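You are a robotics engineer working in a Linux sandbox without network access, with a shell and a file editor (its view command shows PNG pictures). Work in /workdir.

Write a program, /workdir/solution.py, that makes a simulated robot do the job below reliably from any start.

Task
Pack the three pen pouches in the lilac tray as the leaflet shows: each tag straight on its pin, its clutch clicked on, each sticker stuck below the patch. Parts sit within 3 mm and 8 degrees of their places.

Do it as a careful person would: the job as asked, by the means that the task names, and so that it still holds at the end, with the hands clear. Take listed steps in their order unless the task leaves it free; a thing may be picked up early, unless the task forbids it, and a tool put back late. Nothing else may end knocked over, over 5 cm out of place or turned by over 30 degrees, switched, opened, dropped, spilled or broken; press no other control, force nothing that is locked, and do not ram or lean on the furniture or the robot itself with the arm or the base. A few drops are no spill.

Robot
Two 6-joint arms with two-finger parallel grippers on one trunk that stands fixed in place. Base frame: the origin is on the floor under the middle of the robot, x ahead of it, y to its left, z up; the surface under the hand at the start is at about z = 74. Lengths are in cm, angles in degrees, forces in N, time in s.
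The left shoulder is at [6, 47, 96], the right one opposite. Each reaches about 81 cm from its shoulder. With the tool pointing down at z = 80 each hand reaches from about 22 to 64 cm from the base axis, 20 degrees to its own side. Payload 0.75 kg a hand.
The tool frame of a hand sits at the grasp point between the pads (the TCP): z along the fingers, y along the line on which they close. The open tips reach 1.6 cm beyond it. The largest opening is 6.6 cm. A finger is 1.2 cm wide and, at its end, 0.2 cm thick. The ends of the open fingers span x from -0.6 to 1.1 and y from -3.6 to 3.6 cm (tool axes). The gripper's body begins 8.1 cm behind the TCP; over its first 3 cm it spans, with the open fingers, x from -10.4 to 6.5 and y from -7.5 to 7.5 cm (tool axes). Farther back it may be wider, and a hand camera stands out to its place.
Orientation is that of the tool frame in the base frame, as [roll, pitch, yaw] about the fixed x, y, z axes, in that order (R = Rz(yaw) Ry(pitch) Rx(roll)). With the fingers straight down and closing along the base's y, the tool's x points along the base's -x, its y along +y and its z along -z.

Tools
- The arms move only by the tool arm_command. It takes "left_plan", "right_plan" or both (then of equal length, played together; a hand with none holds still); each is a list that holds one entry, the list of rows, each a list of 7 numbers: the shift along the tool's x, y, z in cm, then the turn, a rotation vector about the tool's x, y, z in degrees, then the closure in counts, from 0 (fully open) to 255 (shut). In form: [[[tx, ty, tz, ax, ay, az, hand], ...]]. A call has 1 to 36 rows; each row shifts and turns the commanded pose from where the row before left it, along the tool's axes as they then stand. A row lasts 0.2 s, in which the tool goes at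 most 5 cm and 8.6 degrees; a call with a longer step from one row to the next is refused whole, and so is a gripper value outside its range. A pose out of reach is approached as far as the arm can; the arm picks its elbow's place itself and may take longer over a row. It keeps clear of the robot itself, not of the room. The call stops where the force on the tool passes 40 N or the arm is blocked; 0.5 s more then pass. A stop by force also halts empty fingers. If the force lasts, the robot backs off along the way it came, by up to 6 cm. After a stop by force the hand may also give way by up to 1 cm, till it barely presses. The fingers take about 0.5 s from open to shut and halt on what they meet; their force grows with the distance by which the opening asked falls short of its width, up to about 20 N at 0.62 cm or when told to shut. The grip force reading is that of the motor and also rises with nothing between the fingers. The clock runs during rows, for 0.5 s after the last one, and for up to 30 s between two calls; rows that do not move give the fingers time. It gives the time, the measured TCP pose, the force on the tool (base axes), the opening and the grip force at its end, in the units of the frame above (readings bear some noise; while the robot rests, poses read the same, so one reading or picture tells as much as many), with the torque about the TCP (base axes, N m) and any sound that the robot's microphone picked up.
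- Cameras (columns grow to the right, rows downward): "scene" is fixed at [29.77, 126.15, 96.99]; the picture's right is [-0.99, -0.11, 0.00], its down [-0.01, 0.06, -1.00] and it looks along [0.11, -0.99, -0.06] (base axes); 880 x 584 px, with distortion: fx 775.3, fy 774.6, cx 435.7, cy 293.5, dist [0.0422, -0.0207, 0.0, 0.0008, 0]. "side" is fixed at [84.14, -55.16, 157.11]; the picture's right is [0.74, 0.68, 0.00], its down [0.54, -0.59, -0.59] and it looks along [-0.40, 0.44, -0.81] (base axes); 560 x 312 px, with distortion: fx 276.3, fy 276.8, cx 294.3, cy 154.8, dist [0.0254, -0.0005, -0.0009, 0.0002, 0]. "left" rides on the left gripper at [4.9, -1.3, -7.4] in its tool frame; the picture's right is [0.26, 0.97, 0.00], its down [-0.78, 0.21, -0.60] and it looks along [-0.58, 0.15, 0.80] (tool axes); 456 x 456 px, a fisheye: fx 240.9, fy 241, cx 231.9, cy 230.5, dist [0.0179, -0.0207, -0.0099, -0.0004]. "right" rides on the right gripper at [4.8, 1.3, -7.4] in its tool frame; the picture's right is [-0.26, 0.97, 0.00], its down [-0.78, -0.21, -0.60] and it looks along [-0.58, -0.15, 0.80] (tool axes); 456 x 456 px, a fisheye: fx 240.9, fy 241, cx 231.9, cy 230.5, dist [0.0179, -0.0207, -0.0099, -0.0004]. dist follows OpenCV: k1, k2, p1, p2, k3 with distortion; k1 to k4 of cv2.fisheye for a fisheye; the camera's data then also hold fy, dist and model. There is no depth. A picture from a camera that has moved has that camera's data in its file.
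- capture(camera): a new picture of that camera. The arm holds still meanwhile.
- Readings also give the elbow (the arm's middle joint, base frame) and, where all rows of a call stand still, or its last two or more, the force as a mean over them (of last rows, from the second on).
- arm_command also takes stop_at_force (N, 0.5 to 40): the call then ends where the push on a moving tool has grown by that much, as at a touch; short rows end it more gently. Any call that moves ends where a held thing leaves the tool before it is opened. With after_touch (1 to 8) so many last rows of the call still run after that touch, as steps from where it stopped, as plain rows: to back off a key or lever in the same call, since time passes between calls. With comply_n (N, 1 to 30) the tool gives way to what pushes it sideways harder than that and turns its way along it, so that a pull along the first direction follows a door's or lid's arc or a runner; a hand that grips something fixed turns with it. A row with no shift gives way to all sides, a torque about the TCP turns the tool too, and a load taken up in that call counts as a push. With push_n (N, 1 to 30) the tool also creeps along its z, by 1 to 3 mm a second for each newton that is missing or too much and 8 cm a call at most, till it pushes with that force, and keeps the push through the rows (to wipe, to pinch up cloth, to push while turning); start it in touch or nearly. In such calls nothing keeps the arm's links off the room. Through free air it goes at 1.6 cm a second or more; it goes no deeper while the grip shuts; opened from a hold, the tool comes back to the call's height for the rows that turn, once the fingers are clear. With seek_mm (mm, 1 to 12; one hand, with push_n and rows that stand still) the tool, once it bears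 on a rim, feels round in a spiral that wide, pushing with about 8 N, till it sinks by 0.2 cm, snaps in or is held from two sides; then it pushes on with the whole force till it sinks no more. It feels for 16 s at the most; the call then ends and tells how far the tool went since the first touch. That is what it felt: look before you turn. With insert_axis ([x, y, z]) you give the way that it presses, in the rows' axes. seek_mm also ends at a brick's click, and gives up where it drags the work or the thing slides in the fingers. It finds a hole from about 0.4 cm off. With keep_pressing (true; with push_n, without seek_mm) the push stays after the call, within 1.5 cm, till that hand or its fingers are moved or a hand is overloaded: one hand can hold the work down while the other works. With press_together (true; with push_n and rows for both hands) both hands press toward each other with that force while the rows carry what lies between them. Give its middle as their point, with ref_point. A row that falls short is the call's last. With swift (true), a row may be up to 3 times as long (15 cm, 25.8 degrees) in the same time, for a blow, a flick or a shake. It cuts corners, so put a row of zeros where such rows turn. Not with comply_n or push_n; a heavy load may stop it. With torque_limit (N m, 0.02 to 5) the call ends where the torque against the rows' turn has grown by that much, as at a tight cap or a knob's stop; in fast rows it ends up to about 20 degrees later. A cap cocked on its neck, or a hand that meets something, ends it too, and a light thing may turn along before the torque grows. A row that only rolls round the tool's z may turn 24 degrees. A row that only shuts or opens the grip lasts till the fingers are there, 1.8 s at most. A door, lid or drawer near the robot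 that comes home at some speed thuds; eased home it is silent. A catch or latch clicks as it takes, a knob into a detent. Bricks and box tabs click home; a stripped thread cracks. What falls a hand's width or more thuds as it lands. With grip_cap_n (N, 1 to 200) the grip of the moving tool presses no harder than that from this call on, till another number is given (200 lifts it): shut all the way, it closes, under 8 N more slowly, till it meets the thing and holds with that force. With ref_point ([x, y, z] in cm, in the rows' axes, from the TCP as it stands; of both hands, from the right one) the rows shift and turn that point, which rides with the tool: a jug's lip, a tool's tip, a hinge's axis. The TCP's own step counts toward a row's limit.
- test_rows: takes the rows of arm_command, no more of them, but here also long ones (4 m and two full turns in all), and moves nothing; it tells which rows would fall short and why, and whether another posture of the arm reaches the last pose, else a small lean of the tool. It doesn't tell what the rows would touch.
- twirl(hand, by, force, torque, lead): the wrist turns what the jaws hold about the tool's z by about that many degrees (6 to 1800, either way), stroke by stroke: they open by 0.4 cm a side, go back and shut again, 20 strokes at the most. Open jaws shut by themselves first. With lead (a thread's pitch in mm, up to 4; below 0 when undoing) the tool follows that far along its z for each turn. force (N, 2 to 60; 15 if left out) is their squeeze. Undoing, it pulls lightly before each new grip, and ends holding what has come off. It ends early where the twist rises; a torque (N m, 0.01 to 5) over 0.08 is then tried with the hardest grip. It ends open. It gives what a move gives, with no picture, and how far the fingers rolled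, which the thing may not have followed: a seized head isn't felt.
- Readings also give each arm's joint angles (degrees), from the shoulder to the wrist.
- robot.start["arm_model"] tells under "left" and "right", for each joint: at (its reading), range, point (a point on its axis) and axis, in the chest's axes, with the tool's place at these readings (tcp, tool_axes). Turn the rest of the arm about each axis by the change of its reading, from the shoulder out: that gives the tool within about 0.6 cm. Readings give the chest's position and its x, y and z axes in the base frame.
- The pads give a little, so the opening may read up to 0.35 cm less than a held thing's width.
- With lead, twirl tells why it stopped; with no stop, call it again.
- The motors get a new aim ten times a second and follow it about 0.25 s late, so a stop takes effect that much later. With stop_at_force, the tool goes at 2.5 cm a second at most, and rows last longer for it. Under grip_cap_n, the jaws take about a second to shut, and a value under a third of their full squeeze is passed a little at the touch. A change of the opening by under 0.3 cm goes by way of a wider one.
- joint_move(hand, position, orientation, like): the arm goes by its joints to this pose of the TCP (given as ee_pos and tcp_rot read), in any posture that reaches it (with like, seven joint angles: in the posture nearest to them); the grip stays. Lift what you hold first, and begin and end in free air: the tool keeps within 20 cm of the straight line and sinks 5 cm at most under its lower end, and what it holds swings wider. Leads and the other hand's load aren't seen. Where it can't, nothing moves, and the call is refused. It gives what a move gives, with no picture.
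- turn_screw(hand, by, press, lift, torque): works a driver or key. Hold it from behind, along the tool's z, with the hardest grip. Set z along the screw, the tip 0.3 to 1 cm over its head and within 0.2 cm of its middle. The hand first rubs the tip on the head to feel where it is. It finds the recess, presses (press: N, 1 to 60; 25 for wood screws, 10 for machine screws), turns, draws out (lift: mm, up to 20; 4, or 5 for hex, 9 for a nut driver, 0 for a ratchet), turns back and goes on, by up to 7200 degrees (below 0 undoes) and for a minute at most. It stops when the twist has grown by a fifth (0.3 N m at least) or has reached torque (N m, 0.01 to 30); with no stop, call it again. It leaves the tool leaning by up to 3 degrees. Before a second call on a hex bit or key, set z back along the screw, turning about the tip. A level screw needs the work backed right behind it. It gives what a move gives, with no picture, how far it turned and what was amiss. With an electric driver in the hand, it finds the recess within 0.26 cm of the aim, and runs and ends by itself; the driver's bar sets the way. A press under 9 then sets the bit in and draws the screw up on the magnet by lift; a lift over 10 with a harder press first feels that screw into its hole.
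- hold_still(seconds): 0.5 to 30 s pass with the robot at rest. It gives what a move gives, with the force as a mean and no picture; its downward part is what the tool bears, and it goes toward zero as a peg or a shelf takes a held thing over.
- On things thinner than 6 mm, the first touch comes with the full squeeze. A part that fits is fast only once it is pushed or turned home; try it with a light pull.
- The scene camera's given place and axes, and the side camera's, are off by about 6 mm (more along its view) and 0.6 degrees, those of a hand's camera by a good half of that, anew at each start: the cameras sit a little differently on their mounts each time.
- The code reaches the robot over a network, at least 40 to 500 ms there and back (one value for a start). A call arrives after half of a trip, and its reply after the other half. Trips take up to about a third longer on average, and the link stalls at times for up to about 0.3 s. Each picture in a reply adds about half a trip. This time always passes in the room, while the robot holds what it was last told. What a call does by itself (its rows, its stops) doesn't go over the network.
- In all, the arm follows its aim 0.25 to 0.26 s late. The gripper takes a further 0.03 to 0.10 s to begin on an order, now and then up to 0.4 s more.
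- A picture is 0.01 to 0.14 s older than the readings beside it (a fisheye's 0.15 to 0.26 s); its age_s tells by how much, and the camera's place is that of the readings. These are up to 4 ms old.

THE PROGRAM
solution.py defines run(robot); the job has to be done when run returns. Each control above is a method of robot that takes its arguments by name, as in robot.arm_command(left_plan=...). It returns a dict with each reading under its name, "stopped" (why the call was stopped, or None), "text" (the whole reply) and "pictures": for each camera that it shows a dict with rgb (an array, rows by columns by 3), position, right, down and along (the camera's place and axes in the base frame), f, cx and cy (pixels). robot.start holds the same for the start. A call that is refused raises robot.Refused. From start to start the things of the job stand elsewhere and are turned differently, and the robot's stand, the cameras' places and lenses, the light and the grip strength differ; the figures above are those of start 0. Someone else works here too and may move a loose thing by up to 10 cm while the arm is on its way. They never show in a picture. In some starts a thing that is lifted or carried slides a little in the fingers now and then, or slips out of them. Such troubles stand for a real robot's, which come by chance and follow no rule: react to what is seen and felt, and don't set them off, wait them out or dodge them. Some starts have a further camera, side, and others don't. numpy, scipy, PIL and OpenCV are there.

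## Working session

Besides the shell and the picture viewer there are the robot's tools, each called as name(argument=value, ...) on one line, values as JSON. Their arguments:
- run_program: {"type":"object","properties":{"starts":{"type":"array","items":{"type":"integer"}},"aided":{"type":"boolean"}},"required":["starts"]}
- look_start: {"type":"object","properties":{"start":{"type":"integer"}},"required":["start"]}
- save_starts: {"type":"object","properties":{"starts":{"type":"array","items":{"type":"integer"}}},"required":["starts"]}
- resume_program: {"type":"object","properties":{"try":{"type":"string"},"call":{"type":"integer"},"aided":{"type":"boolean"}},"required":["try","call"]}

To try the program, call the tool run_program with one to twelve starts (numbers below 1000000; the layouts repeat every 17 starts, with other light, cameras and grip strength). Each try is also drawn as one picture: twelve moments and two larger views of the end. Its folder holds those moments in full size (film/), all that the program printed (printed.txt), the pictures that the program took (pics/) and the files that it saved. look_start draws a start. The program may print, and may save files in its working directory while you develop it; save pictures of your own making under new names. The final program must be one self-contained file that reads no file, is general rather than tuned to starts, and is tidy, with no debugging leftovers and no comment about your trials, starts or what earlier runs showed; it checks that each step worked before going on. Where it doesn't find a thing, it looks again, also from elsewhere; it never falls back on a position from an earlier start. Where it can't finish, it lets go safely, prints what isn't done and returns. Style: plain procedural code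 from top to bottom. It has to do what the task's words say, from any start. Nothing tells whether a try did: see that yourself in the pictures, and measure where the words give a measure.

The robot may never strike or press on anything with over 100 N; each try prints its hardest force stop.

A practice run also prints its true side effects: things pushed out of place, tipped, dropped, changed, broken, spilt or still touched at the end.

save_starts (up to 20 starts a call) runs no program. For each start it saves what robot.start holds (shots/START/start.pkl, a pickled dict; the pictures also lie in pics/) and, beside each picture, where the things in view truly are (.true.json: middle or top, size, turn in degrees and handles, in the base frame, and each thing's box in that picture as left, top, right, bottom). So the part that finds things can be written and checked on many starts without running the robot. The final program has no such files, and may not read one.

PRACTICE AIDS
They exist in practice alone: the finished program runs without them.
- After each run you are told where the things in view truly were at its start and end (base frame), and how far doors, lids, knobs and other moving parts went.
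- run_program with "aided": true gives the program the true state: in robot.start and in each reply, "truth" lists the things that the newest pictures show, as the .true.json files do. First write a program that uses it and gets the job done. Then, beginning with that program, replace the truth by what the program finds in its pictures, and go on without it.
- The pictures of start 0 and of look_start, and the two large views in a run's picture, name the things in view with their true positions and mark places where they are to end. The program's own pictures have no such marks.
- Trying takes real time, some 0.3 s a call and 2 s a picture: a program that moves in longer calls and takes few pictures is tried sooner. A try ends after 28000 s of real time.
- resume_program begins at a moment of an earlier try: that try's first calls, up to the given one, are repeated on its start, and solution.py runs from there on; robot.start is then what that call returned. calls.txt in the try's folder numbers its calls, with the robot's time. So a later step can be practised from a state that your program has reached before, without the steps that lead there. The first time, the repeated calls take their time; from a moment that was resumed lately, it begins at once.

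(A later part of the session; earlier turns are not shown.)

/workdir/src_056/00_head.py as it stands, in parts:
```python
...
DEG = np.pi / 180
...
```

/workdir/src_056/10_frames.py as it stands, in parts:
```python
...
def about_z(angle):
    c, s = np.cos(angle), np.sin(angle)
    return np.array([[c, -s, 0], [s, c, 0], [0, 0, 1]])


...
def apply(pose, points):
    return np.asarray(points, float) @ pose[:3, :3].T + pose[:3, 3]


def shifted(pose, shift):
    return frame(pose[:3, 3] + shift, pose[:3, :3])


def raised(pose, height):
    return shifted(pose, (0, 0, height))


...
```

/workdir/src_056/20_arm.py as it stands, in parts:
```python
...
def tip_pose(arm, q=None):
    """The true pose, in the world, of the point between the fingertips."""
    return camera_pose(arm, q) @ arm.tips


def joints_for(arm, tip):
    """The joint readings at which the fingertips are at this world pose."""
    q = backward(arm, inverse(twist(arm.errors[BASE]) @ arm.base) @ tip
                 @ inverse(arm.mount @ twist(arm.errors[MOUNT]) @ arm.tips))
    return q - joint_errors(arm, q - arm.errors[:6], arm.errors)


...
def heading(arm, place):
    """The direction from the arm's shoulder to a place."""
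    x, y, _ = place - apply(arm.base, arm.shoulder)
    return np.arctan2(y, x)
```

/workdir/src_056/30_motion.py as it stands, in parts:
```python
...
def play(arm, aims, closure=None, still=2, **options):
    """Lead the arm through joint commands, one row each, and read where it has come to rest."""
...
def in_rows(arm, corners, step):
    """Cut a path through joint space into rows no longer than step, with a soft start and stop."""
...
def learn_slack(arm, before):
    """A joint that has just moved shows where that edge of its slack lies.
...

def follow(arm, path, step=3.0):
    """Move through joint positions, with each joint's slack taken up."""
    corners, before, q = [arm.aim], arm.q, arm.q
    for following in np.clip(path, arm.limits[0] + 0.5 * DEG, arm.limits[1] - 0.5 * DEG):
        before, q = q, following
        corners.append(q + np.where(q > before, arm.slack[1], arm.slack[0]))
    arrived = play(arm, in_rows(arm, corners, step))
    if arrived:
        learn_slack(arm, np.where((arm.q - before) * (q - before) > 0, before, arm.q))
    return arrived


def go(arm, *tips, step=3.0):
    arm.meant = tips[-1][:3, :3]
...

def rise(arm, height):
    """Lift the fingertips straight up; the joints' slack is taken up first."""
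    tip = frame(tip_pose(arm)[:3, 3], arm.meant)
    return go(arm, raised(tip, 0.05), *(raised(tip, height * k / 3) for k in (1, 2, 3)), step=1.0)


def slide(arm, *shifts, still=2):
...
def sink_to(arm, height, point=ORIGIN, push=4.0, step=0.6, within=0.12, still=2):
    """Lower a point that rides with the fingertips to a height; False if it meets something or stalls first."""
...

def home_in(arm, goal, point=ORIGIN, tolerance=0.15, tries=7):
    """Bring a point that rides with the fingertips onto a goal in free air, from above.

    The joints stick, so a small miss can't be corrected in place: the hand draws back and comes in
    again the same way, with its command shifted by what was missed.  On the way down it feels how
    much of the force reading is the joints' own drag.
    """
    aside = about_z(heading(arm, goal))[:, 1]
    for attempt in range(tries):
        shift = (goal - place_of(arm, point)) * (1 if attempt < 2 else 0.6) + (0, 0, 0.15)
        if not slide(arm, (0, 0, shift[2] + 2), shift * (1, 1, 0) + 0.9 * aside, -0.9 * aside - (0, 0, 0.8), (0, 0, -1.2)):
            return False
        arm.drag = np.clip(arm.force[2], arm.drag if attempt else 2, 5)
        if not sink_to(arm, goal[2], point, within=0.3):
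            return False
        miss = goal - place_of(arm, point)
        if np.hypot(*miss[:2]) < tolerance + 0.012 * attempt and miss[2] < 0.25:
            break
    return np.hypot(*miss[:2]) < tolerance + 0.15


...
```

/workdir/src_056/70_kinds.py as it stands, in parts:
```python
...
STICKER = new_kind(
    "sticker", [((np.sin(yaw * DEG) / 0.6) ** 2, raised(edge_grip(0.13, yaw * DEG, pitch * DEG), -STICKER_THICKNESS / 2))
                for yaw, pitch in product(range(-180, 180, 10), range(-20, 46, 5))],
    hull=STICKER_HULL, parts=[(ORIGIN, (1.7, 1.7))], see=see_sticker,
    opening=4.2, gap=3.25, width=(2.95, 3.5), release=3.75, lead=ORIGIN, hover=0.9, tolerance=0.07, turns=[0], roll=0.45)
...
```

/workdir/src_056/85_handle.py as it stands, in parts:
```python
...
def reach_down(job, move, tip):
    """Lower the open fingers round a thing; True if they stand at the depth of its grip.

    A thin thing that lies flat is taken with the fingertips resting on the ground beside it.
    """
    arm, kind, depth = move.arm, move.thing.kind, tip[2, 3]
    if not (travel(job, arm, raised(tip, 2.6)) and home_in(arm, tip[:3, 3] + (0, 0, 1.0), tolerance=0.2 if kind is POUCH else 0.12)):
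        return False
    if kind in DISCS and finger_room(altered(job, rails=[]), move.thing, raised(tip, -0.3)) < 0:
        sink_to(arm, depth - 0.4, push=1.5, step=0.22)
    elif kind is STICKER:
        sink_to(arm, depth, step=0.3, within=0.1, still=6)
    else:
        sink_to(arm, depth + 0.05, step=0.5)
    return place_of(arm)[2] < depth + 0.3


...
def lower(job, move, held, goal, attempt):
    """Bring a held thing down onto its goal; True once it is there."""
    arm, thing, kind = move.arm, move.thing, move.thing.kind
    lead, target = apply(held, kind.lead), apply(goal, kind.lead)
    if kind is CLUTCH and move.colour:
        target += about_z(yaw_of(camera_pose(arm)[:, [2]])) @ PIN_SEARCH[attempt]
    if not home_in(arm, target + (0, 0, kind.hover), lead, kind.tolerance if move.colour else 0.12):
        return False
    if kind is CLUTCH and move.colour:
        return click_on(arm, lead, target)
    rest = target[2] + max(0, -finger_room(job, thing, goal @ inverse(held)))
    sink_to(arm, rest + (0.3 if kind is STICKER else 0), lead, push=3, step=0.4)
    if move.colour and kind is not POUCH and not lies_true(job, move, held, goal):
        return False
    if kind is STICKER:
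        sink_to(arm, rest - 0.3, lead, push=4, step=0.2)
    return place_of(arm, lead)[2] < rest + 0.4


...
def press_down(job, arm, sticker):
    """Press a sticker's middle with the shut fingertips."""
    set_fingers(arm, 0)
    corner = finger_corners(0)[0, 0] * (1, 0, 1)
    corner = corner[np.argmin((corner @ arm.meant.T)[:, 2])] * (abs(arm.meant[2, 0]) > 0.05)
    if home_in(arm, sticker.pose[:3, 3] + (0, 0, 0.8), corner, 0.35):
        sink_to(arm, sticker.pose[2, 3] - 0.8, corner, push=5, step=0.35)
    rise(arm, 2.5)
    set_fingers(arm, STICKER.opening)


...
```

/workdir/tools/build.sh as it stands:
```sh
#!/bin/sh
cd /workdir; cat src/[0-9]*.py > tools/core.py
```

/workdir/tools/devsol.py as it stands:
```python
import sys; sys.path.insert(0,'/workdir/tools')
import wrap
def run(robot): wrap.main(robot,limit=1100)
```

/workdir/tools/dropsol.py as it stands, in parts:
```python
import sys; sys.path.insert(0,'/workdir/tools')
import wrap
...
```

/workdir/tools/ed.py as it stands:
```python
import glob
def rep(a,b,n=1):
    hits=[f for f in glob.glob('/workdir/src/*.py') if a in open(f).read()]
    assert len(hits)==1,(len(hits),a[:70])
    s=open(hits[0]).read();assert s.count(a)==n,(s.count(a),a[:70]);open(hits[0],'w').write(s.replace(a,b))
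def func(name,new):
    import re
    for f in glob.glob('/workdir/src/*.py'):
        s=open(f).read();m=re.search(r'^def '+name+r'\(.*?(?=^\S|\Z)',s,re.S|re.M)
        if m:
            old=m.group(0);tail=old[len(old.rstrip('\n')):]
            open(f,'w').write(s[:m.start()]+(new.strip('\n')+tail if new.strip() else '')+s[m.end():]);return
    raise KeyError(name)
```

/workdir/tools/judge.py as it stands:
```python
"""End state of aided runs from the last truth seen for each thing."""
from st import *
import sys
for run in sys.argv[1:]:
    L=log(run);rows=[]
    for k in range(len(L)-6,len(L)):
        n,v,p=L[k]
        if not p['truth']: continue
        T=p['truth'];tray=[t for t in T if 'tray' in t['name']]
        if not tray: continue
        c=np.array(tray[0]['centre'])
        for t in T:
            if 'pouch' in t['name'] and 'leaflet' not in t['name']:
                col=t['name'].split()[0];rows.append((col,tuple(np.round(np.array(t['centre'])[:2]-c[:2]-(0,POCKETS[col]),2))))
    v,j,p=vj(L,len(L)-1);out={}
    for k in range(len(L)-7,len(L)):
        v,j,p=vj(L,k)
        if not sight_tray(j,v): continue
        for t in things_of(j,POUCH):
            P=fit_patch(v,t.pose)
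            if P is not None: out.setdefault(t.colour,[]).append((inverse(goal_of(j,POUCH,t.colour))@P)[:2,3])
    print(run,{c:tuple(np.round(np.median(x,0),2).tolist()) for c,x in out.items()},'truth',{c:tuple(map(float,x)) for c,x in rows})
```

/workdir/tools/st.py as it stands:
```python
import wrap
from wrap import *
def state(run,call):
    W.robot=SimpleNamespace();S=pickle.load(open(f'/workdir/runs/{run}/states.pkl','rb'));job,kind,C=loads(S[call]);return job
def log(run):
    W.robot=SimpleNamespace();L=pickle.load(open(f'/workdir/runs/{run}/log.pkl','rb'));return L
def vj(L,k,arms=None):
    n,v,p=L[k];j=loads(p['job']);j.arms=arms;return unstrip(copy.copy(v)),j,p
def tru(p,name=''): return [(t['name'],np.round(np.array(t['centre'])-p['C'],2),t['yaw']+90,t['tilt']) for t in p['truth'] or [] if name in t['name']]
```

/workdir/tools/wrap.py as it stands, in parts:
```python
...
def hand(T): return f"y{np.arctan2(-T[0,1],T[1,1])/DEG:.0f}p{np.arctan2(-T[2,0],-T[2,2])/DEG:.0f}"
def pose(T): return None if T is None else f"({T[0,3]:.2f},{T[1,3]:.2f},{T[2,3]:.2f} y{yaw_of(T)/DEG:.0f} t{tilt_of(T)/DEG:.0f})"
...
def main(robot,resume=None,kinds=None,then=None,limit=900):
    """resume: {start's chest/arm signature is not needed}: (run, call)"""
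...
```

```bash
cd /workdir
cat > /tmp/e1.py <<'EOF'
import sys; sys.path.insert(0,'/workdir/tools')
from ed import *
func('follow','''
def follow(arm, path, step=3.0):
    """Move through joint positions, with the slack of each joint that moves taken up."""
    corners, before, q, lead = [arm.aim], arm.q, arm.q, arm.slack.mean(axis=0)
    for following in np.clip(path, arm.limits[0] + 0.5 * DEG, arm.limits[1] - 0.5 * DEG):
        before, q = q, following
        lead = np.where(np.abs(q - before) < 0.012 * DEG, lead, np.where(q > before, arm.slack[1], arm.slack[0]))
        corners.append(q + lead)
    arrived = play(arm, in_rows(arm, corners, step))
    if arrived:
        learn_slack(arm, np.where((arm.q - before) * (q - before) > 0, before, arm.q))
    return arrived
''')
func('rise','''
def rise(arm, height):
    """Lift the fingertips straight up, turned as they are; the joints' slack is taken up first."""
    path = joints_for(arm, np.array([raised(tip_pose(arm), lift) for lift in (0, 0.05, height / 3, height * 2 / 3, height)]))
    return follow(arm, arm.q + path[1:] - path[0], 1.0)
''')
rep('''def home_in(arm''','''def bear_down(arm, push):
    """Press on what lies just under the fingertips; the shoulder alone does it, so that they don't skid."""
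    for _ in range(8):
        if arm.force[2] > arm.drag + push or not play(arm, [arm.aim + (0, 0.3 * DEG, 0, 0, 0, 0)]):
            break


def home_in(arm''')
rep('''        sink_to(arm, rest - 0.3, lead, push=4, step=0.2)
''','''        sink_to(arm, rest + 0.05, lead, push=1.5, step=0.2)
        bear_down(arm, 4)
''')
rep('''        sink_to(arm, sticker.pose[2, 3] - 0.8, corner, push=5, step=0.35)
''','''        sink_to(arm, sticker.pose[2, 3] + 0.05, corner, push=1.5, step=0.35)
        bear_down(arm, 5)
''')
EOF
python /tmp/e1.py; sh tools/build.sh; grep ' MOVE sticker' runs/056_start215/trace.txt | head -1;  grep ' MOVE sticker' runs/056_start225/trace.txt | head -1; grep ' MOVE sticker' runs/056_start223/trace.txt | head -1
cat > solution.py <<'EOF'
import sys; sys.path.insert(0,'/workdir/tools')
import wrap
def run(robot): wrap.main(robot,resume=('056_start215',421),limit=900)
EOF
```

```text
421 MOVE sticker right 3 (5.83,-33.68,-0.34 y-0 t0) y30p30 > black y30p30
446 MOVE sticker right 3 (5.92,-33.73,-0.33 y-0 t0) y40p30 > black y40p30
381 MOVE sticker right 6 (6.00,-33.77,-0.49 y-0 t0) y50p40 > black y50p40
```

resume_program(try="056_start215", call=421, aided=true)

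```text
start 215: the program ran to its end; ended at 1541 s after 186 calls; force stops 0; side effects: none; picture: runs/060_start215/film.png
truly, at the start (base frame, cm): black pen pouch middle [52.1, 24.0, 77.0], turned -88.0 degrees; small hang tag middle [45.9, -21.5, 76.2], turned -87.0 degrees; domed sticker middle [45.9, -36.1, 76.3], turned -90.0 degrees; blue pen pouch middle [52.5, 15.5, 77.0], turned -91.0 degrees; small hang tag middle [52.5, -21.5, 76.2], turned -94.0 degrees; domed sticker middle [52.5, -36.1, 76.3], turned -90.0 degrees; red pen pouch middle [44.6, 32.6, 77.0], turned 80.0 degrees; small hang tag middle [59.1, -21.5, 76.2], turned -88.0 degrees; domed sticker middle [59.1, -36.1, 76.3], turned -90.0 degrees; pin clutch middle [54.4, -45.4, 74.6], turned -69.0 degrees; pin clutch middle [36.3, -6.8, 74.6], turned 44.0 degrees; pin clutch middle [68.2, -31.5, 74.6], turned -132.0 degrees; green work board middle [52.5, -2.5, 75.0], turned -90.0 degrees; lilac packing tray middle [53.3, -2.5, 75.7], turned -90.0 degrees
truly, at the end (base frame, cm): black pen pouch middle [53.6, 5.2, 77.4], turned -90.0 degrees; small hang tag middle [58.5, -10.7, 78.6], turned -87.0 degrees; domed sticker middle [48.5, -10.9, 78.6], turned -90.0 degrees; blue pen pouch middle [53.6, -2.8, 77.4], turned -90.0 degrees; small hang tag middle [58.5, 5.3, 78.6], turned -96.0 degrees; domed sticker middle [48.6, -2.9, 78.6], turned -90.0 degrees; red pen pouch middle [53.6, -10.8, 77.4], turned -89.0 degrees; small hang tag middle [58.6, -2.7, 78.6], turned -89.0 degrees; domed sticker middle [48.4, 5.1, 78.6], turned -89.0 degrees; pin clutch middle [59.9, -10.7, 79.3], turned -37.0 degrees; pin clutch middle [59.8, 5.2, 79.3], turned 59.0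 degrees; pin clutch middle [59.9, -2.7, 79.3], turned -72.0 degrees; green work board middle [52.5, -2.5, 75.0], turned -90.0 degrees; lilac packing tray middle [53.5, -2.7, 75.7], turned -90.0 degrees; stand foot middle [59.0, -2.5, 54.2], turned -90.0 degrees; blue work board middle [63.0, -2.5, 53.1], turned -90.0 degrees
calls 607 views 16 real 284 cpu 4 home 12
```

```bash
cd /workdir/tools; cat > t55.py <<'EOF'
# sticker placements: radial/lateral drift and force by phase
import pickle,sys,re,glob,numpy as np
E=[]
for d in sorted(sum((glob.glob('../runs/'+a+'_*') for a in sys.argv[2:]),[])):
    R=pickle.load(open(d+'/replies.pkl','rb'));lines=open(d+'/trace.txt').read().split('\n');kind=None
    for i,l in enumerate(lines):
        w=l.split()
        if len(w)>3 and w[1]=='MOVE': kind=w[2];mv=w
        if len(w)>3 and w[1]=='lowered' and w[2]=='True' and kind=='sticker' and mv[-2][0] in 'br':
            n=int(w[0]);h=int([x for x in lines[:i] if ' home ' in x][-1].split()[0])
            if n not in R: continue
            r=R[n];hand=r['hand']
            q=r[hand+'_joint angles'];a=np.radians(q[0]*(1 if hand=='right' else -1));rad=np.array([np.cos(a),np.sin(a),0]);lat=np.array([-rad[1],rad[0],0])
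            res=np.array([float(x) for x in re.findall(r'-?\d+\.?\d*',l.split('[')[1])]);goal=R[n]['tip']-res
            ch=next((x for x in lines[i:] if 'CHECK' in x),None)
            if ch is None: continue
            e=np.array([float(x) for x in re.findall(r'-?\d+\.?\d*',ch.split('(')[1])][:3]);E.append((q[3],e@rad,e@lat,np.hypot(*e[:2])))
            F=lambda k:R[k].get(hand+'_mean force',R[k][hand+'_wrist_force'])[2]
            ks=[k for k in range(h,n+3) if k in R]
            if q[3]<float(sys.argv[1]):
              print(d[-3:],n,hand[0],f'el{q[3]:.0f}',' '.join(('*' if 'bear_down' in R[k]['who'] else '')+f"{(R[k]['tip']-goal)@rad*100:.0f}/{(R[k]['tip']-goal)[2]*100:.0f}/{F(k):.0f}" for k in ks[:-1]),f"| lat {res@lat*100:.0f} {(R[ks[-2]]['tip']-goal)@lat*100:.0f} rise {(R[ks[-1]]['tip']-goal)@lat*100:.0f} | err r{e@rad*100:.0f} l{e@lat*100:.0f}")
              h2=int([x for x in lines[i:] if ' home ' in x][0].split()[0]);ks=[k for k in range(h2,int(ch.split()[0])) if k in R and ({'sink_to','bear_down'}&set(R[k]['who']))]
              if ks: print('      press',' '.join(('*' if 'bear_down' in R[k]['who'] else '')+f"{(R[k]['tip']-R[h2]['tip'])@rad*100:.0f}/{(R[k]['tip']-goal)[2]*100:.0f}/{F(k):.0f}" for k in ks))
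E=np.array(E)
for lo,hi in((0,55),(55,180)):
    s=E[(E[:,0]>=lo)&(E[:,0]<hi)]*100
    if len(s): print(lo,hi,len(s),f'r {s[:,1].mean():.0f}±{s[:,1].std():.0f} l {s[:,2].mean():.0f}±{s[:,2].std():.0f} size {s[:,3].mean():.0f} max {s[:,3].max():.0f}')
EOF
python t55.py 200 060; python t55.py 0 053 055 056; python brief.py 060_start215
```

```text
215 451 r el44 1/107/3 3/81/4 5/65/4 4/30/3 5/26/3 *18/12/6 *19/12/7 *27/12/9 35/16/-1 | lat -11 -17 rise -9 | err r29 l-3
      press 0/136/4 -3/92/3 -2/58/4 *5/46/5 *5/45/6 *11/44/8 *14/43/9
215 501 l el55 -8/78/2 -4/60/3 -5/26/3 -5/12/3 *-4/-2/5 *2/-2/7 *2/-3/8 1/-11/8 | lat -5 1 rise 1 | err r1 l-10
      press 1/88/3 3/54/3 5/43/4 *3/28/6 *4/27/8
215 542 r el51 2/96/3 -6/62/3 -6/30/3 -7/5/4 *-3/-2/5 *-3/-2/7 *2/-4/10 5/-1/0 | lat -9 -5 rise -11 | err r-5 l-16
      press 0/128/4 -6/95/3 -5/62/4 -7/28/3 *1/24/7 *-1/26/6 *2/24/10
215 589 r el62 -6/92/3 -6/56/3 -7/40/3 -6/24/3 -5/6/4 *-1/2/8 -4/6/0 | lat -2 -3 rise -6 | err r-6 l-4
      press 5/87/3 5/65/3 6/43/4 *9/36/6 *11/36/8 *13/35/10
0 55 2 r 12±17 l -9±6 size 23 max 29
55 180 2 r -2±4 l -7±3 size 9 max 10
0 55 26 r 8±11 l -5±13 size 17 max 51
55 180 46 r -1±8 l -6±8 size 11 max 30
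== 060_start215

421 sticker r (5,-33,-0) y30p30>black y30p30 BAD(.19,.22,-.02 y-1 t0)
472 sticker l (-4,7,2) y-10p15>black y-9p15 ok(-.06,-.08,-.06 y0 t0)
518 sticker r (-0,-33,-0) y-0p20>blue y0p20 ok(.09,-.14,-.07 y-0 t0)
563 sticker r (-7,-33,-0) y-0p5>red y0p5 ok(-.02,-.07,-.02 y-0 t0)
```

```bash
cd /workdir/tools; python - <<'EOF'
import pickle,numpy as np
R=pickle.load(open('../runs/060_start215/replies.pkl','rb'))
for k in range(440,471):
    if k in R:
        r=R[k];h=r['hand'];print(k,r['who'][-3:],r[h+'_joint angles'],r['tip'],r.get(h+'_mean force'),r[h+'_opening'])
EOF
sed -n 1,16p ../runs/060_start215/trace.txt
```

```text
440 ['travel', 'go', 'follow'] [55.7, 59.1, 0.0, 44.2, -17.8, 50.7, 32.0] [-5.1   7.9   3.95] [0.23, -0.73, 3.29] 3.24
441 ['g', 'home_in', 'slide'] [55.9, 60.1, 0.0, 43.6, -17.8, 50.2, 32.1] [-5.2   8.18  3.22] [1.87, 3.24, 3.11] 3.24
442 ['g', 'home_in', 'slide'] [55.5, 60.1, 0.0, 44.0, -17.7, 50.0, 31.8] [-5.    7.86  2.97] [2.74, 4.81, 2.26] 3.24
443 ['g', 'home_in', 'slide'] [55.5, 60.1, 0.0, 43.6, -17.6, 50.2, 31.5] [-4.93  7.94  3.23] [2.83, 4.65, 2.87] 3.24
444 ['lower', 'sink_to', 'slide'] [55.5, 60.2, 0.0, 43.8, -17.8, 49.8, 31.8] [-4.91  7.94  2.97] [1.73, 2.87, 3.58] 3.24
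445 ['lower', 'sink_to', 'slide'] [55.5, 60.4, 0.0, 43.9, -17.8, 49.5, 31.9] [-4.89  7.96  2.81] [1.73, 2.65, 3.64] 3.24
446 ['lower', 'sink_to', 'slide'] [55.5, 60.7, 0.0, 43.9, -17.9, 49.3, 32.0] [-4.88  7.94  2.46] [0.48, 1.23, 3.37] 3.24
448 ['lower', 'sink_to', 'slide'] [55.5, 60.8, 0.0, 44.0, -18.0, 49.0, 32.1] [-4.85  7.93  2.42] [2.11, 2.92, 3.21] 3.24
449 ['g', 'lower', 'bear_down'] [55.5, 60.8, 0.0, 44.2, -18.3, 48.3, 32.4] [-4.77  8.03  2.28] [5.45, 8.26, 5.91] 3.24
450 ['g', 'lower', 'bear_down'] [55.5, 60.8, 0.0, 44.2, -18.3, 48.2, 32.4] [-4.76  8.04  2.28] [-5.99, -7.49, 6.85] 3.24
451 ['g', 'lower', 'bear_down'] [55.5, 60.8, 0.0, 44.4, -18.4, 47.8, 32.4] [-4.7   8.09  2.28] [4.6, 8.12, 9.07] 3.24
452 ['carry_out', 'let_go', 'set_fingers'] [55.4, 60.9, 0.0, 44.2, -18.5, 47.8, 32.5] [-4.6   8.12  2.32] [8.47, 12.59, -0.6] 3.74
453 ['let_go', 'rise', 'follow'] [55.3, 59.1, 0.0, 43.7, -17.2, 50.5, 31.1] [-4.77  8.02  4.31] [-0.93, -0.15, -6.18] 3.74
454 ['carry_out', 'press_down', 'set_fingers'] [55.3, 58.5, 0.0, 43.8, -17.5, 49.8, 31.1] [-4.53  8.26  5.01] [9.14, 14.37, -4.25] 0.08
455 ['g', 'home_in', 'slide'] [55.5, 57.3, 0.0, 46.9, -18.3, 46.9, 32.1] [-4.69  8.22  4.84] [6.66, 9.94, 0.45] 0.08
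456 ['home_in', 'sink_to', 'slide'] [55.4, 57.3, 0.0, 47.4, -18.6, 46.3, 32.7] [-4.68  8.17  4.58] [1.15, 1.86, 1.93] 0.08
457 ['home_in', 'sink_to', 'slide'] [55.4, 57.7, 0.0, 47.4, -18.8, 46.0, 33.0] [-4.64  8.19  4.26] [-2.85, -3.86, 3.43] 0.08
458 ['home_in', 'sink_to', 'slide'] [55.4, 58.2, 0.0, 47.4, -19.0, 45.4, 33.2] [-4.59  8.19  3.7 ] [-2.24, -3.25, 3.18] 0.08
459 ['home_in', 'sink_to', 'slide'] [55.4, 58.2, 0.0, 47.7, -19.2, 44.9, 33.4] [-4.56  8.25  3.62] [2.13, 2.5, 3.59] 0.08
460 ['g', 'home_in', 'slide'] [55.6, 57.8, 0.0, 49.6, -19.7, 44.0, 34.1] [-4.94  7.93  2.96] [3.64, 5.01, 1.64] 0.08
461 ['g', 'home_in', 'slide'] [55.5, 57.3, 0.0, 49.1, -19.5, 44.5, 33.8] [-4.79  8.08  3.89] [1.43, 2.6, 3.31] 0.08
462 ['home_in', 'sink_to', 'slide'] [55.5, 57.4, 0.0, 49.5, -19.6, 43.9, 34.0] [-4.79  8.06  3.52] [1.89, 2.59, 3.72] 0.08
463 ['press_down', 'sink_to', 'slide'] [55.5, 57.8, 0.0, 49.6, -19.8, 43.5, 34.3] [-4.77  8.01  3.08] [0.98, 1.91, 3.43] 0.08
464 ['press_down', 'sink_to', 'slide'] [55.5, 58.2, 0.0, 49.6, -19.9, 43.2, 34.5] [-4.77  8.02  2.74] [1.04, 1.16, 3.76] 0.08
465 ['carry_out', 'press_down', 'bear_down'] [55.5, 58.2, 0.0, 49.8, -20.2, 42.6, 34.6] [-4.73  8.08  2.62] [2.81, 5.43, 4.98] 0.08
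466 ['carry_out', 'press_down', 'bear_down'] [55.5, 58.4, 0.0, 49.4, -20.1, 43.0, 34.6] [-4.71  8.07  2.61] [-7.99, -10.91, 6.32] 0.08
467 ['carry_out', 'press_down', 'bear_down'] [55.5, 58.4, 0.0, 49.5, -20.3, 42.7, 34.8] [-4.66  8.1   2.6 ] [0.15, 1.28, 8.16] 0.08
468 ['carry_out', 'press_down', 'bear_down'] [55.5, 58.4, 0.0, 49.5, -20.3, 42.6, 34.8] [-4.64  8.13  2.59] [-1.39, -1.6, 9.29] 0.08
469 ['press_down', 'rise', 'follow'] [55.4, 56.3, 0.0, 49.3, -19.5, 44.9, 33.7] [-4.62  8.01  4.86] [1.69, 3.26, -5.85] 0.08
470 ['carry_out', 'press_down', 'set_fingers'] [55.4, 56.2, 0.0, 49.2, -19.2, 45.3, 33.6] [-4.68  7.98  4.91] [-0.17, 0.51, -5.47] 4.21
421 MOVE sticker right 3 (5.83,-33.68,-0.34 y-0 t0) y30p30 > black y30p30
425  seen v0 True (5.72,-33.59,-0.13 y-0 t0) T(5.8,-33.6,-0.2 y0 t0)
431  home True [-0.11  0.03  0.16] 5c drag 4.4
435  reached True [-0.02 -0.02  0.06] F -0.5
437  picked (0.07,0.04,0.05 y-0 t0) 3.24
439  held v1 (0.02,0.00,0.07 y-0 t0) (-0.75,3.86,7.15 y-1 t0) T(-0.7,3.9,7.0 y-1 t0)
439  patch (-0.07,7.77,2.01 y-0 t0)
443  home True [0.01 0.02 0.18] 3c drag 3.1
447  held v2 (0.00,0.00,-0.02 y-0 t0) (-5.11,7.78,2.60 y-0 t1) T(-5.1,7.8,2.4 y0 t1)
451  lowered True [0.24 0.16 0.12] [4.6  8.12 9.07]
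462  home True [0.03 0.07 0.14] 8c drag 3.3
472  patch (0.21,7.85,2.05 y1 t0)
472  CHECK v3 sticker black False (0.19,0.22,-0.02 y-1 t0) T(-4.7,8.0,2.1 y0 t0)
472 MOVE sticker left 1 (-4.71,7.99,2.33 y-0 t0) y-10p15 > black y-9p15
476  seen v4 True (-4.69,8.05,2.25 y-0 t0) T(-4.7,8.0,2.1 y0 t0)
479  home True [ 0.01 -0.03  0.27] 2c drag 3.3
```

```bash
cd /workdir; cat > /tmp/e2.py <<'EOF'
import sys; sys.path.insert(0,'/workdir/tools')
from ed import *
func('bear_down','')
rep('''        sink_to(arm, rest + 0.05, lead, push=1.5, step=0.2)
        bear_down(arm, 4)
''','''        sink_to(arm, rest - 0.3, lead, push=4, step=0.2)
''')
rep('''        sink_to(arm, sticker.pose[2, 3] + 0.05, corner, push=1.5, step=0.35)
        bear_down(arm, 5)
''','''        sink_to(arm, sticker.pose[2, 3] - 0.8, corner, push=5, step=0.35)
''')
rep('''    lead, target = apply(held, kind.lead), apply(goal, kind.lead)
''','''    if kind is STICKER:
        goal = shifted(goal, arm.meant[:, 2] * (-0.25, -0.25, 0))      # leaning fingers skid ahead as they press
    lead, target = apply(held, kind.lead), apply(goal, kind.lead)
''')
rep('''    aside = about_z(heading(arm, goal))[:, 1]
''','''    aside = about_z(heading(arm, goal))[:, 1]
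    goal = goal + 0.04 * aside                    # the arm's swing creeps on a little the way it came
''')
EOF
python /tmp/e2.py; sh tools/build.sh; diff -r src src_056; cp tools/devsol.py solution.py
```

```text
diff -r src/30_motion.py src_056/30_motion.py
54,55c54,55
<     """Move through joint positions, with the slack of each joint that moves taken up."""
<     corners, before, q, lead = [arm.aim], arm.q, arm.q, arm.slack.mean(axis=0)
---
>     """Move through joint positions, with each joint's slack taken up."""
>     corners, before, q = [arm.aim], arm.q, arm.q
58,59c58
<         lead = np.where(np.abs(q - before) < 0.012 * DEG, lead, np.where(q > before, arm.slack[1], arm.slack[0]))
<         corners.append(q + lead)
---
>         corners.append(q + np.where(q > before, arm.slack[1], arm.slack[0]))
72,74c71,73
<     """Lift the fingertips straight up, turned as they are; the joints' slack is taken up first."""
<     path = joints_for(arm, np.array([raised(tip_pose(arm), lift) for lift in (0, 0.05, height / 3, height * 2 / 3, height)]))
<     return follow(arm, arm.q + path[1:] - path[0], 1.0)
---
>     """Lift the fingertips straight up; the joints' slack is taken up first."""
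>     tip = frame(tip_pose(arm)[:3, 3], arm.meant)
>     return go(arm, raised(tip, 0.05), *(raised(tip, height * k / 3) for k in (1, 2, 3)), step=1.0)
116d114
<     goal = goal + 0.04 * aside                    # the arm's swing creeps on a little the way it came
diff -r src/85_handle.py src_056/85_handle.py
137,138d136
<     if kind is STICKER:
<         goal = shifted(goal, arm.meant[:, 2] * (-0.25, -0.25, 0))      # leaning fingers skid ahead as they press
```

run_program(starts=[232,240,242,249,257,259,231,235], aided=true)

```text
start 232: the program ran to its end; ended at 1253 s after 545 calls; force stops 0; side effects: none; picture: runs/061_start232/film.png
truly, at the start (base frame, cm): black pen pouch middle [52.1, 24.0, 77.0], turned -88.0 degrees; small hang tag middle [45.9, -21.5, 76.2], turned -87.0 degrees; domed sticker middle [45.9, -36.1, 76.3], turned -90.0 degrees; blue pen pouch middle [52.5, 15.5, 77.0], turned -91.0 degrees; small hang tag middle [52.5, -21.5, 76.2], turned -94.0 degrees; domed sticker middle [52.5, -36.1, 76.3], turned -90.0 degrees; red pen pouch middle [44.6, 32.6, 77.0], turned 80.0 degrees; small hang tag middle [59.1, -21.5, 76.2], turned -88.0 degrees; domed sticker middle [59.1, -36.1, 76.3], turned -90.0 degrees; pin clutch middle [36.3, -6.8, 74.6], turned 44.0 degrees; pin clutch middle [68.2, -31.4, 74.6], turned -132.0 degrees; lilac packing tray middle [53.3, -2.5, 75.7], turned -90.0 degrees; green work board middle [52.5, -2.5, 75.0], turned -90.0 degrees
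truly, at the end (base frame, cm): black pen pouch middle [53.6, 5.4, 77.4], turned -91.0 degrees; small hang tag middle [58.5, -10.4, 78.6], turned -93.0 degrees; domed sticker middle [48.4, -10.7, 78.6], turned -90.0 degrees; blue pen pouch middle [53.5, -2.6, 77.4], turned -90.0 degrees; small hang tag middle [58.6, 5.2, 78.6], turned -90.0 degrees; domed sticker middle [48.5, -2.5, 78.6], turned -92.0 degrees; red pen pouch middle [53.5, -10.6, 77.4], turned -90.0 degrees; small hang tag middle [58.5, -2.7, 78.6], turned -85.0 degrees; domed sticker middle [48.6, 5.5, 78.7], turned -91.0 degrees; pin clutch middle [59.7, -10.5, 79.3], turned -38.0 degrees; pin clutch middle [59.9, 5.3, 79.3], turned 43.0 degrees; pin clutch middle [59.7, -2.7, 79.3], turned -73.0 degrees
calls 545 views 82 real 812 cpu 39 home 12

start 240: the program ran to its end; ended at 1588 s after 636 calls; force stops 0; side effects: none; picture: runs/061_start240/film.png
truly, at the start (base frame, cm): black pen pouch middle [42.0, 28.5, 77.0], turned 94.0 degrees; small hang tag middle [45.9, -16.5, 76.2], turned -87.0 degrees; domed sticker middle [45.9, -31.1, 76.3], turned -90.0 degrees; blue pen pouch middle [64.9, 27.9, 76.9], turned -78.0 degrees; small hang tag middle [52.5, -16.5, 76.2], turned -94.0 degrees; domed sticker middle [52.5, -31.1, 76.3], turned -90.0 degrees; red pen pouch middle [51.1, 45.1, 76.1], turned -84.0 degrees; small hang tag middle [59.1, -16.5, 76.2], turned -88.0 degrees; domed sticker middle [59.1, -31.1, 76.3], turned -90.0 degrees; pin clutch middle [46.0, -40.8, 74.6], turned 0.0 degrees; pin clutch middle [34.7, -7.5, 74.6], turned 30.0 degrees; pin clutch middle [62.8, -22.6, 75.5], turned -77.0 degrees; green work board middle [52.5, 2.5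, 75.0], turned -90.0 degrees; lilac packing tray middle [53.3, 2.5, 75.7], turned -90.0 degrees
truly, at the end (base frame, cm): black pen pouch middle [53.6, 10.7, 77.4], turned -90.0 degrees; small hang tag middle [58.6, -5.3, 78.6], turned -89.0 degrees; domed sticker middle [48.4, -5.4, 78.6], turned -90.0 degrees; blue pen pouch middle [53.6, 2.5, 77.4], turned -89.0 degrees; small hang tag middle [58.5, 10.6, 78.6], turned -88.0 degrees; domed sticker middle [48.5, 2.4, 78.6], turned -88.0 degrees; red pen pouch middle [53.6, -5.4, 77.4], turned -90.0 degrees; small hang tag middle [58.5, 2.6, 78.6], turned -89.0 degrees; domed sticker middle [48.4, 10.6, 78.6], turned -90.0 degrees; pin clutch middle [59.8, -5.3, 79.3], turned 119.0 degrees; pin clutch middle [59.9, 10.7, 79.3], turned 45.0 degrees; pin clutch middle [59.8, 2.6, 79.3], turned -31.0 degrees
calls 636 views 85 real 1005 cpu 38 home 12

start 242: the program ran to its end; ended at 1659 s after 653 calls; force stops 0; side effects: none; picture: runs/061_start242/film.png
truly, at the start (base frame, cm): black pen pouch middle [49.5, 26.7, 77.0], turned 90.0 degrees; small hang tag middle [45.9, -21.5, 76.2], turned -87.0 degrees; domed sticker middle [45.9, -36.1, 76.3], turned -90.0 degrees; blue pen pouch middle [52.5, 15.5, 77.0], turned -91.0 degrees; small hang tag middle [52.5, -21.5, 76.2], turned -94.0 degrees; domed sticker middle [52.5, -36.1, 76.3], turned -90.0 degrees; red pen pouch middle [58.0, 35.5, 77.0], turned 96.0 degrees; small hang tag middle [59.1, -21.5, 76.2], turned -88.0 degrees; domed sticker middle [59.1, -36.1, 76.3], turned -90.0 degrees; pin clutch middle [37.0, -36.5, 74.6], turned -52.0 degrees; pin clutch middle [67.0, -16.2, 74.6], turned -14.0 degrees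; lilac packing tray middle [53.3, -2.5, 75.7], turned -90.0 degrees; green work board middle [52.5, -2.5, 75.0], turned -90.0 degrees
truly, at the end (base frame, cm): black pen pouch middle [53.7, 5.5, 77.4], turned -90.0 degrees; small hang tag middle [58.5, -10.5, 78.6], turned -87.0 degrees; domed sticker middle [48.4, -10.4, 78.6], turned -91.0 degrees; blue pen pouch middle [53.7, -2.3, 77.4], turned -90.0 degrees; small hang tag middle [58.7, 5.5, 78.6], turned -91.0 degrees; domed sticker middle [48.3, -2.2, 78.6], turned -90.0 degrees; red pen pouch middle [53.5, -10.5, 77.4], turned -90.0 degrees; small hang tag middle [58.6, -2.4, 78.6], turned -86.0 degrees; domed sticker middle [48.5, 5.6, 78.6], turned -90.0 degrees; pin clutch middle [59.9, -2.3, 79.3], turned -127.0 degrees; pin clutch middle [59.9, 5.5, 79.3], turned -14.0 degrees; pin clutch middle [59.8, -10.5, 79.3], turned -168.0 degrees
truly, parts that move: brown mailer right front ear turns from 90 (shut) to 0 (open) degrees: -0 at the start, -0 to -0 on the way, -0 at the end; brown mailer front wall turns from 90 (shut) to 0 (open) degrees: 0 at the start, 0 to 0 on the way, 0 at the end
calls 653 views 89 real 1013 cpu 45 home 12

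start 249: the program ran to its end; ended at 1350 s after 619 calls; force stops 0; side effects: none; picture: runs/061_start249/film.png
truly, at the start (base frame, cm): black pen pouch middle [52.1, 24.0, 77.0], turned -88.0 degrees; small hang tag middle [45.9, -21.5, 76.2], turned -87.0 degrees; domed sticker middle [45.9, -36.1, 76.3], turned -90.0 degrees; blue pen pouch middle [52.5, 15.5, 77.0], turned -91.0 degrees; small hang tag middle [52.5, -21.5, 76.2], turned -94.0 degrees; domed sticker middle [52.5, -36.1, 76.3], turned -90.0 degrees; red pen pouch middle [44.6, 32.6, 77.0], turned 80.0 degrees; small hang tag middle [59.1, -21.5, 76.2], turned -88.0 degrees; domed sticker middle [59.1, -36.1, 76.3], turned -90.0 degrees; pin clutch middle [54.4, -45.4, 74.6], turned -69.0 degrees; pin clutch middle [36.3, -6.8, 74.6], turned 44.0 degrees; pin clutch middle [68.2, -31.4, 74.6], turned -132.0 degrees; lilac packing tray middle [53.3, -2.5, 75.7], turned -90.0 degrees; green work board middle [52.5, -2.5, 75.0], turned -90.0 degrees
truly, at the end (base frame, cm): black pen pouch middle [53.7, 5.3, 77.4], turned -91.0 degrees; small hang tag middle [58.5, -10.9, 78.6], turned -90.0 degrees; domed sticker middle [48.6, -2.8, 78.6], turned -90.0 degrees; blue pen pouch middle [53.7, -2.8, 77.4], turned -90.0 degrees; small hang tag middle [58.6, 5.1, 78.6], turned -90.0 degrees; domed sticker middle [48.4, -10.8, 78.6], turned -91.0 degrees; red pen pouch middle [53.7, -10.8, 77.4], turned -90.0 degrees; small hang tag middle [58.6, -2.8, 78.6], turned -91.0 degrees; domed sticker middle [48.5, 5.2, 78.6], turned -91.0 degrees; pin clutch middle [59.9, -10.9, 79.3], turned -39.0 degrees; pin clutch middle [59.9, 5.2, 79.3], turned 43.0 degrees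; pin clutch middle [59.9, -2.8, 79.3], turned -73.0 degrees
calls 619 views 87 real 936 cpu 39 home 12

start 257: the program ran to its end; ended at 1472 s after 658 calls; force stops 0; side effects: none; picture: runs/061_start257/film.png
truly, at the start (base frame, cm): black pen pouch middle [42.0, 28.5, 77.0], turned 94.0 degrees; small hang tag middle [45.9, -16.5, 76.2], turned -87.0 degrees; domed sticker middle [45.9, -31.1, 76.3], turned -90.0 degrees; blue pen pouch middle [64.9, 27.9, 76.9], turned -78.0 degrees; small hang tag middle [52.5, -16.5, 76.2], turned -94.0 degrees; domed sticker middle [52.5, -31.1, 76.3], turned -90.0 degrees; red pen pouch middle [51.1, 45.1, 76.1], turned -84.0 degrees; small hang tag middle [59.1, -16.5, 76.2], turned -88.0 degrees; domed sticker middle [59.1, -31.1, 76.3], turned -90.0 degrees; pin clutch middle [46.0, -40.8, 74.6], turned 0.0 degrees; pin clutch middle [34.7, -7.5, 74.6], turned 30.0 degrees; pin clutch middle [62.8, -22.6, 75.5], turned -77.0 degrees; green work board middle [52.5, 2.5, 75.0], turned -90.0 degrees; lilac packing tray middle [53.3, 2.5, 75.7], turned -90.0 degrees
truly, at the end (base frame, cm): black pen pouch middle [53.7, 10.3, 77.4], turned -90.0 degrees; small hang tag middle [58.6, -5.6, 78.6], turned -86.0 degrees; domed sticker middle [48.5, -5.4, 78.7], turned -91.0 degrees; blue pen pouch middle [53.6, 2.4, 77.4], turned -91.0 degrees; small hang tag middle [58.6, 10.2, 78.6], turned -91.0 degrees; domed sticker middle [48.5, 2.6, 78.6], turned -91.0 degrees; red pen pouch middle [53.6, -5.5, 77.4], turned -90.0 degrees; small hang tag middle [58.6, 2.3, 78.6], turned -87.0 degrees; domed sticker middle [48.6, 10.5, 78.6], turned -90.0 degrees; pin clutch middle [59.9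, 2.4, 79.3], turned -76.0 degrees; pin clutch middle [59.9, 10.3, 79.3], turned 46.0 degrees; pin clutch middle [59.9, -5.5, 79.3], turned -47.0 degrees
calls 658 views 93 real 998 cpu 41 home 12

start 259: the program ran to its end; ended at 1607 s after 663 calls; force stops 0; side effects: none; picture: runs/061_start259/film.png
truly, at the start (base frame, cm): black pen pouch middle [49.5, 26.7, 77.0], turned 89.0 degrees; small hang tag middle [45.9, -21.5, 76.2], turned -87.0 degrees; domed sticker middle [45.9, -36.1, 76.3], turned -90.0 degrees; blue pen pouch middle [52.5, 15.5, 77.0], turned -91.0 degrees; small hang tag middle [52.5, -21.5, 76.2], turned -94.0 degrees; domed sticker middle [52.5, -36.1, 76.3], turned -90.0 degrees; red pen pouch middle [58.0, 35.5, 77.0], turned 96.0 degrees; small hang tag middle [59.1, -21.5, 76.2], turned -88.0 degrees; domed sticker middle [59.1, -36.1, 76.3], turned -90.0 degrees; pin clutch middle [37.0, -36.5, 74.6], turned -52.0 degrees; pin clutch middle [67.0, -16.3, 74.6], turned -14.0 degrees; pin clutch middle [48.3, -42.3, 74.6], turned -123.0 degrees; lilac packing tray middle [53.3, -2.5, 75.7], turned -90.0 degrees; green work board middle [52.5, -2.5, 75.0], turned -90.0 degrees
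truly, at the end (base frame, cm): black pen pouch middle [53.5, 5.3, 77.4], turned -89.0 degrees; small hang tag middle [58.4, -10.7, 78.6], turned -85.0 degrees; domed sticker middle [48.3, -10.6, 78.6], turned -91.0 degrees; blue pen pouch middle [53.4, -2.6, 77.4], turned -90.0 degrees; small hang tag middle [58.5, 5.3, 78.6], turned -88.0 degrees; domed sticker middle [48.3, -2.5, 78.6], turned -90.0 degrees; red pen pouch middle [53.4, -10.7, 77.4], turned -90.0 degrees; small hang tag middle [58.3, -2.7, 78.6], turned -86.0 degrees; domed sticker middle [48.4, 5.2, 78.6], turned -89.0 degrees; pin clutch middle [59.6, -2.7, 79.3], turned -128.0 degrees; pin clutch middle [59.7, 5.3, 79.3], turned -13.0 degrees; pin clutch middle [59.7, -10.7, 79.3], turned -155.0 degrees
truly, parts that move: brown mailer left front ear turns from 90 (shut) to 0 (open) degrees: -0 at the start, -0 to -0 on the way, -0 at the end; brown mailer right front ear turns from 90 (shut) to 0 (open) degrees: -0 at the start, -0 to -0 on the way, -0 at the end; brown mailer front wall turns from 90 (shut) to 0 (open) degrees: 0 at the start, 0 to 0 on the way, 0 at the end
calls 663 views 91 real 1019 cpu 40 home 12

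start 231: the program ran to its end; ended at 1346 s after 519 calls; force stops 0; side effects: none; picture: runs/061_start231/film.png
truly, at the start (base frame, cm): black pen pouch middle [52.2, 19.4, 76.1], turned -95.0 degrees; small hang tag middle [35.9, -46.5, 76.2], turned -87.0 degrees; domed sticker middle [35.9, -61.1, 76.3], turned -90.0 degrees; blue pen pouch middle [30.7, -4.8, 77.0], turned -55.0 degrees; small hang tag middle [42.5, -46.5, 76.2], turned -94.0 degrees; domed sticker middle [42.5, -61.1, 76.3], turned -90.0 degrees; red pen pouch middle [50.2, 0.8, 77.0], turned 117.0 degrees; small hang tag middle [49.1, -46.5, 76.2], turned -88.0 degrees; domed sticker middle [49.1, -61.1, 76.3], turned -90.0 degrees; pin clutch middle [27.9, -26.3, 74.6], turned 157.0 degrees; pin clutch middle [55.5, -56.4, 74.6], turned 23.0 degrees; pin clutch middle [41.8, -69.6, 74.6], turned -98.0 degrees; lilac packing tray middle [43.3, -27.5, 75.7], turned -90.0 degrees; green work board middle [42.5, -27.5, 75.0], turned -90.0 degrees
truly, at the end (base frame, cm): black pen pouch middle [43.4, -19.0, 77.4], turned -90.0 degrees; small hang tag middle [48.4, -26.9, 78.6], turned -88.0 degrees; domed sticker middle [38.5, -35.0, 78.6], turned -89.0 degrees; blue pen pouch middle [43.5, -26.9, 77.4], turned -90.0 degrees; small hang tag middle [48.4, -19.0, 78.6], turned -89.0 degrees; domed sticker middle [38.3, -26.9, 78.6], turned -90.0 degrees; red pen pouch middle [43.6, -35.0, 77.4], turned -90.0 degrees; small hang tag middle [48.5, -35.0, 78.6], turned -90.0 degrees; domed sticker middle [38.3, -18.8, 78.6], turned -89.0 degrees; pin clutch middle [49.6, -19.0, 79.3], turned 158.0 degrees; pin clutch middle [49.7, -26.9, 79.3], turned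 68.0 degrees; pin clutch middle [49.8, -35.0, 79.3], turned -108.0 degrees; green work board middle [42.5, -27.5, 75.0], turned -90.0 degrees; lilac packing tray middle [43.4, -26.9, 75.7], turned -90.0 degrees
truly, parts that move: brown mailer front wall turns from 90 (shut) to 0 (open) degrees: 0 at the start, 0 to 0 on the way, 0 at the end
calls 519 views 83 real 886 cpu 41 home 12

start 235: the program ran to its end; ended at 1096 s after 506 calls; force stops 0; side effects: none; picture: runs/061_start235/film.png
truly, at the start (base frame, cm): black pen pouch middle [44.0, 15.1, 77.0], turned -85.0 degrees; small hang tag middle [40.9, -31.5, 76.2], turned -87.0 degrees; domed sticker middle [40.9, -46.1, 76.3], turned -90.0 degrees; blue pen pouch middle [51.2, 5.0, 77.0], turned -85.0 degrees; small hang tag middle [47.5, -31.5, 76.2], turned -94.0 degrees; domed sticker middle [47.5, -46.1, 76.3], turned -90.0 degrees; red pen pouch middle [48.7, 27.3, 76.9], turned 59.0 degrees; small hang tag middle [54.1, -31.5, 76.2], turned -88.0 degrees; domed sticker middle [54.1, -46.1, 76.3], turned -90.0 degrees; pin clutch middle [29.1, -40.4, 74.6], turned 136.0 degrees; pin clutch middle [62.2, -23.9, 74.6], turned 171.0 degrees; pin clutch middle [60.4, -19.3, 74.6], turned -127.0 degrees; lilac packing tray middle [48.3, -12.5, 75.7], turned -90.0 degrees; green work board middle [47.5, -12.5, 75.0], turned -90.0 degrees
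truly, at the end (base frame, cm): black pen pouch middle [48.6, -4.4, 77.4], turned -91.0 degrees; small hang tag middle [53.3, -20.6, 78.6], turned -90.0 degrees; domed sticker middle [43.4, -12.3, 78.6], turned -91.0 degrees; blue pen pouch middle [48.4, -12.4, 77.4], turned -91.0 degrees; small hang tag middle [53.5, -4.5, 78.6], turned -87.0 degrees; domed sticker middle [43.4, -4.5, 78.6], turned -89.0 degrees; red pen pouch middle [48.4, -20.4, 77.4], turned -91.0 degrees; small hang tag middle [53.4, -12.6, 78.6], turned -86.0 degrees; domed sticker middle [43.4, -20.5, 78.6], turned -90.0 degrees; pin clutch middle [54.7, -20.5, 79.3], turned 166.0 degrees; pin clutch middle [54.8, -4.4, 79.3], turned -175.0 degrees; pin clutch middle [54.7, -12.5, 79.3], turned -82.0 degrees
calls 506 views 79 real 773 cpu 35 home 12
```

```bash
cd /workdir/tools; python t55.py 0 061; python t54.py clutch '../runs/061_*'; python judge.py 061_start232 061_start240 061_start242 061_start249 061_start257 061_start259 061_start231 061_start235; for s in 232 240 242 249 257 259 231 235; do python brief.py 061_start$s | grep -E "==|BAD|NO|FORGET|left-tool|FORCE|BLOCK|thud|pop|no-|home-no|straighten|unseen"; done
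```

```text
0 55 18 r -3±15 l 1±11 size 16 max 45
55 180 11 r -3±10 l 1±8 size 12 max 21
clutch elbow 0-50 n18 ok0.83 hover r -0±6 l 4±3 | touch r 5±11 l 1±3 | end r 13±9 l -4±4 steps 9.3
clutch elbow 50-60 n8 ok0.88 hover r -1±5 l 4±3 | touch r -2±9 l -1±4 | end r 5±10 l -7±4 steps 8.5
clutch elbow 80-180 n2 ok1.00 hover r 1±1 l -1±4 | touch r 5±1 l -4±4 | end r 13±3 l -4±3 steps 9.0
061_start232 {'red': (0.13, 0.07), 'blue': (0.08, -0.01), 'black': (0.13, 0.05)} truth {'black': (0.2, 0.0), 'blue': (0.1, 0.0), 'red': (0.1, 0.0)}
061_start240 {'red': (0.15, 0.08), 'blue': (0.11, -0.05), 'black': (0.14, 0.14)} truth {'black': (0.1, 0.2), 'blue': (0.1, 0.0), 'red': (0.1, 0.1)}
061_start242 {'blue': (0.13, 0.13), 'black': (0.07, -0.06), 'red': (0.06, 0.02)} truth {'black': (0.2, -0.1), 'blue': (0.2, 0.1), 'red': (0.0, -0.1)}
061_start249 {'red': (0.15, -0.05), 'blue': (0.14, -0.02), 'black': (0.13, 0.04)} truth {'black': (0.2, 0.1), 'blue': (0.2, 0.0), 'red': (0.2, 0.0)}
061_start257 {'red': (0.14, 0.13), 'blue': (0.11, -0.01), 'black': (0.14, -0.15)} truth {'black': (0.2, -0.1), 'blue': (0.1, 0.0), 'red': (0.1, 0.1)}
061_start259 {'red': (0.06, 0.0), 'blue': (-0.01, 0.01), 'black': (0.12, -0.1)} truth {'black': (0.1, 0.0), 'blue': (0.0, 0.1), 'red': (0.0, 0.0)}
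061_start231 {'red': (0.14, -0.06), 'blue': (0.06, 0.08), 'black': (-0.03, -0.07)} truth {'black': (0.0, -0.1), 'blue': (0.1, 0.0), 'red': (0.2, -0.1)}
061_start235 {'red': (0.1, 0.0), 'blue': (0.06, 0.06), 'black': (0.13, 0.1)} truth {'black': (0.2, 0.0), 'blue': (0.0, 0.0), 'red': (0.0, 0.0)}
== 061_start232
81 pouch l (-0,8,1) y0p40>stage y0p40 !left-tool@93 FORGET [search 97: 3]
97 pouch l (-0,8,2) y-0p35>stage y0p40 unseen
== 061_start240
465 sticker r (-0,-33,-0) y30p25>blue y30p25 BAD(-.22,.10,-.01 y-0 t0)
== 061_start242
132 pouch l (-0,18,1) y-1p40>blue y-0p40 unseen ok(-.03,-.02,-.04 y0 t0)
376 clutch r (-4,-39,-1) y60p20>red y46p20 PICK-NO 2.71
567 review  ok(.11,-.17,-.05 y6 t0) ok(.03,-.10,-.05 y4 t0) ok(.09,-.09,-.06 y-0 t0) ok(.01,.06,-.17 y-2 t0) ok(-.15,.09,-.13 y-0 t0) BAD(.14,-.21,-.20 y0 t0)
583 straighten  ok(.11,-.07,-.03 y3 t0)
== 061_start249
268 tag r (-7,-18,-0) y50p20>red y51p20 shift(0.0,0.0,0.2 y4 t0) BAD(.20,.26,.67 y-0 t15)
== 061_start257
78 pouch r (-0,0,2) y-0p40>red y-0p40 unseen ok(-.05,-.04,-.03 y1 t0)
212 tag r (5,-18,-0) y52p45>blue y51p45 unseen unseen ok(.14,.03,-.04 y4 t0)
375 sticker r (5,-33,-0) y50p40>black y50p40 BAD(-.19,-.20,-.07 y0 t0)
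515 sticker r (-7,-33,-0) y-0p10>red y0p10 BAD(-.03,-.45,-.12 y0 t0)
623 straighten  ok(.12,-.04,-.04 y-1 t0)
638 straighten  ok(.16,-.06,-.03 y4 t0)
== 061_start259
408 clutch r (-4,-39,-1) y60p20>red y45p20 PICK-NO 2.74
459 sticker r (5,-33,-0) y30p30>black y29p30 BAD(.11,.28,-.09 y0 t0)
== 061_start231
57 pouch r (6,28,1) y-152p-20>red y-0p-20 no-tray no-tray ok(-.01,-.10,.01 y0 t0)
245 clutch r (-1,-42,-1) y-0p0>black y45p0 SEEN-NO PICK-NO 2.7
== 061_start235
112 pouch r (2,17,1) y5p30>blue y-0p30 !left-tool@122 PICK-NO 6.58
490 straighten  ok(.10,-.05,-.02 y4 t0)
```

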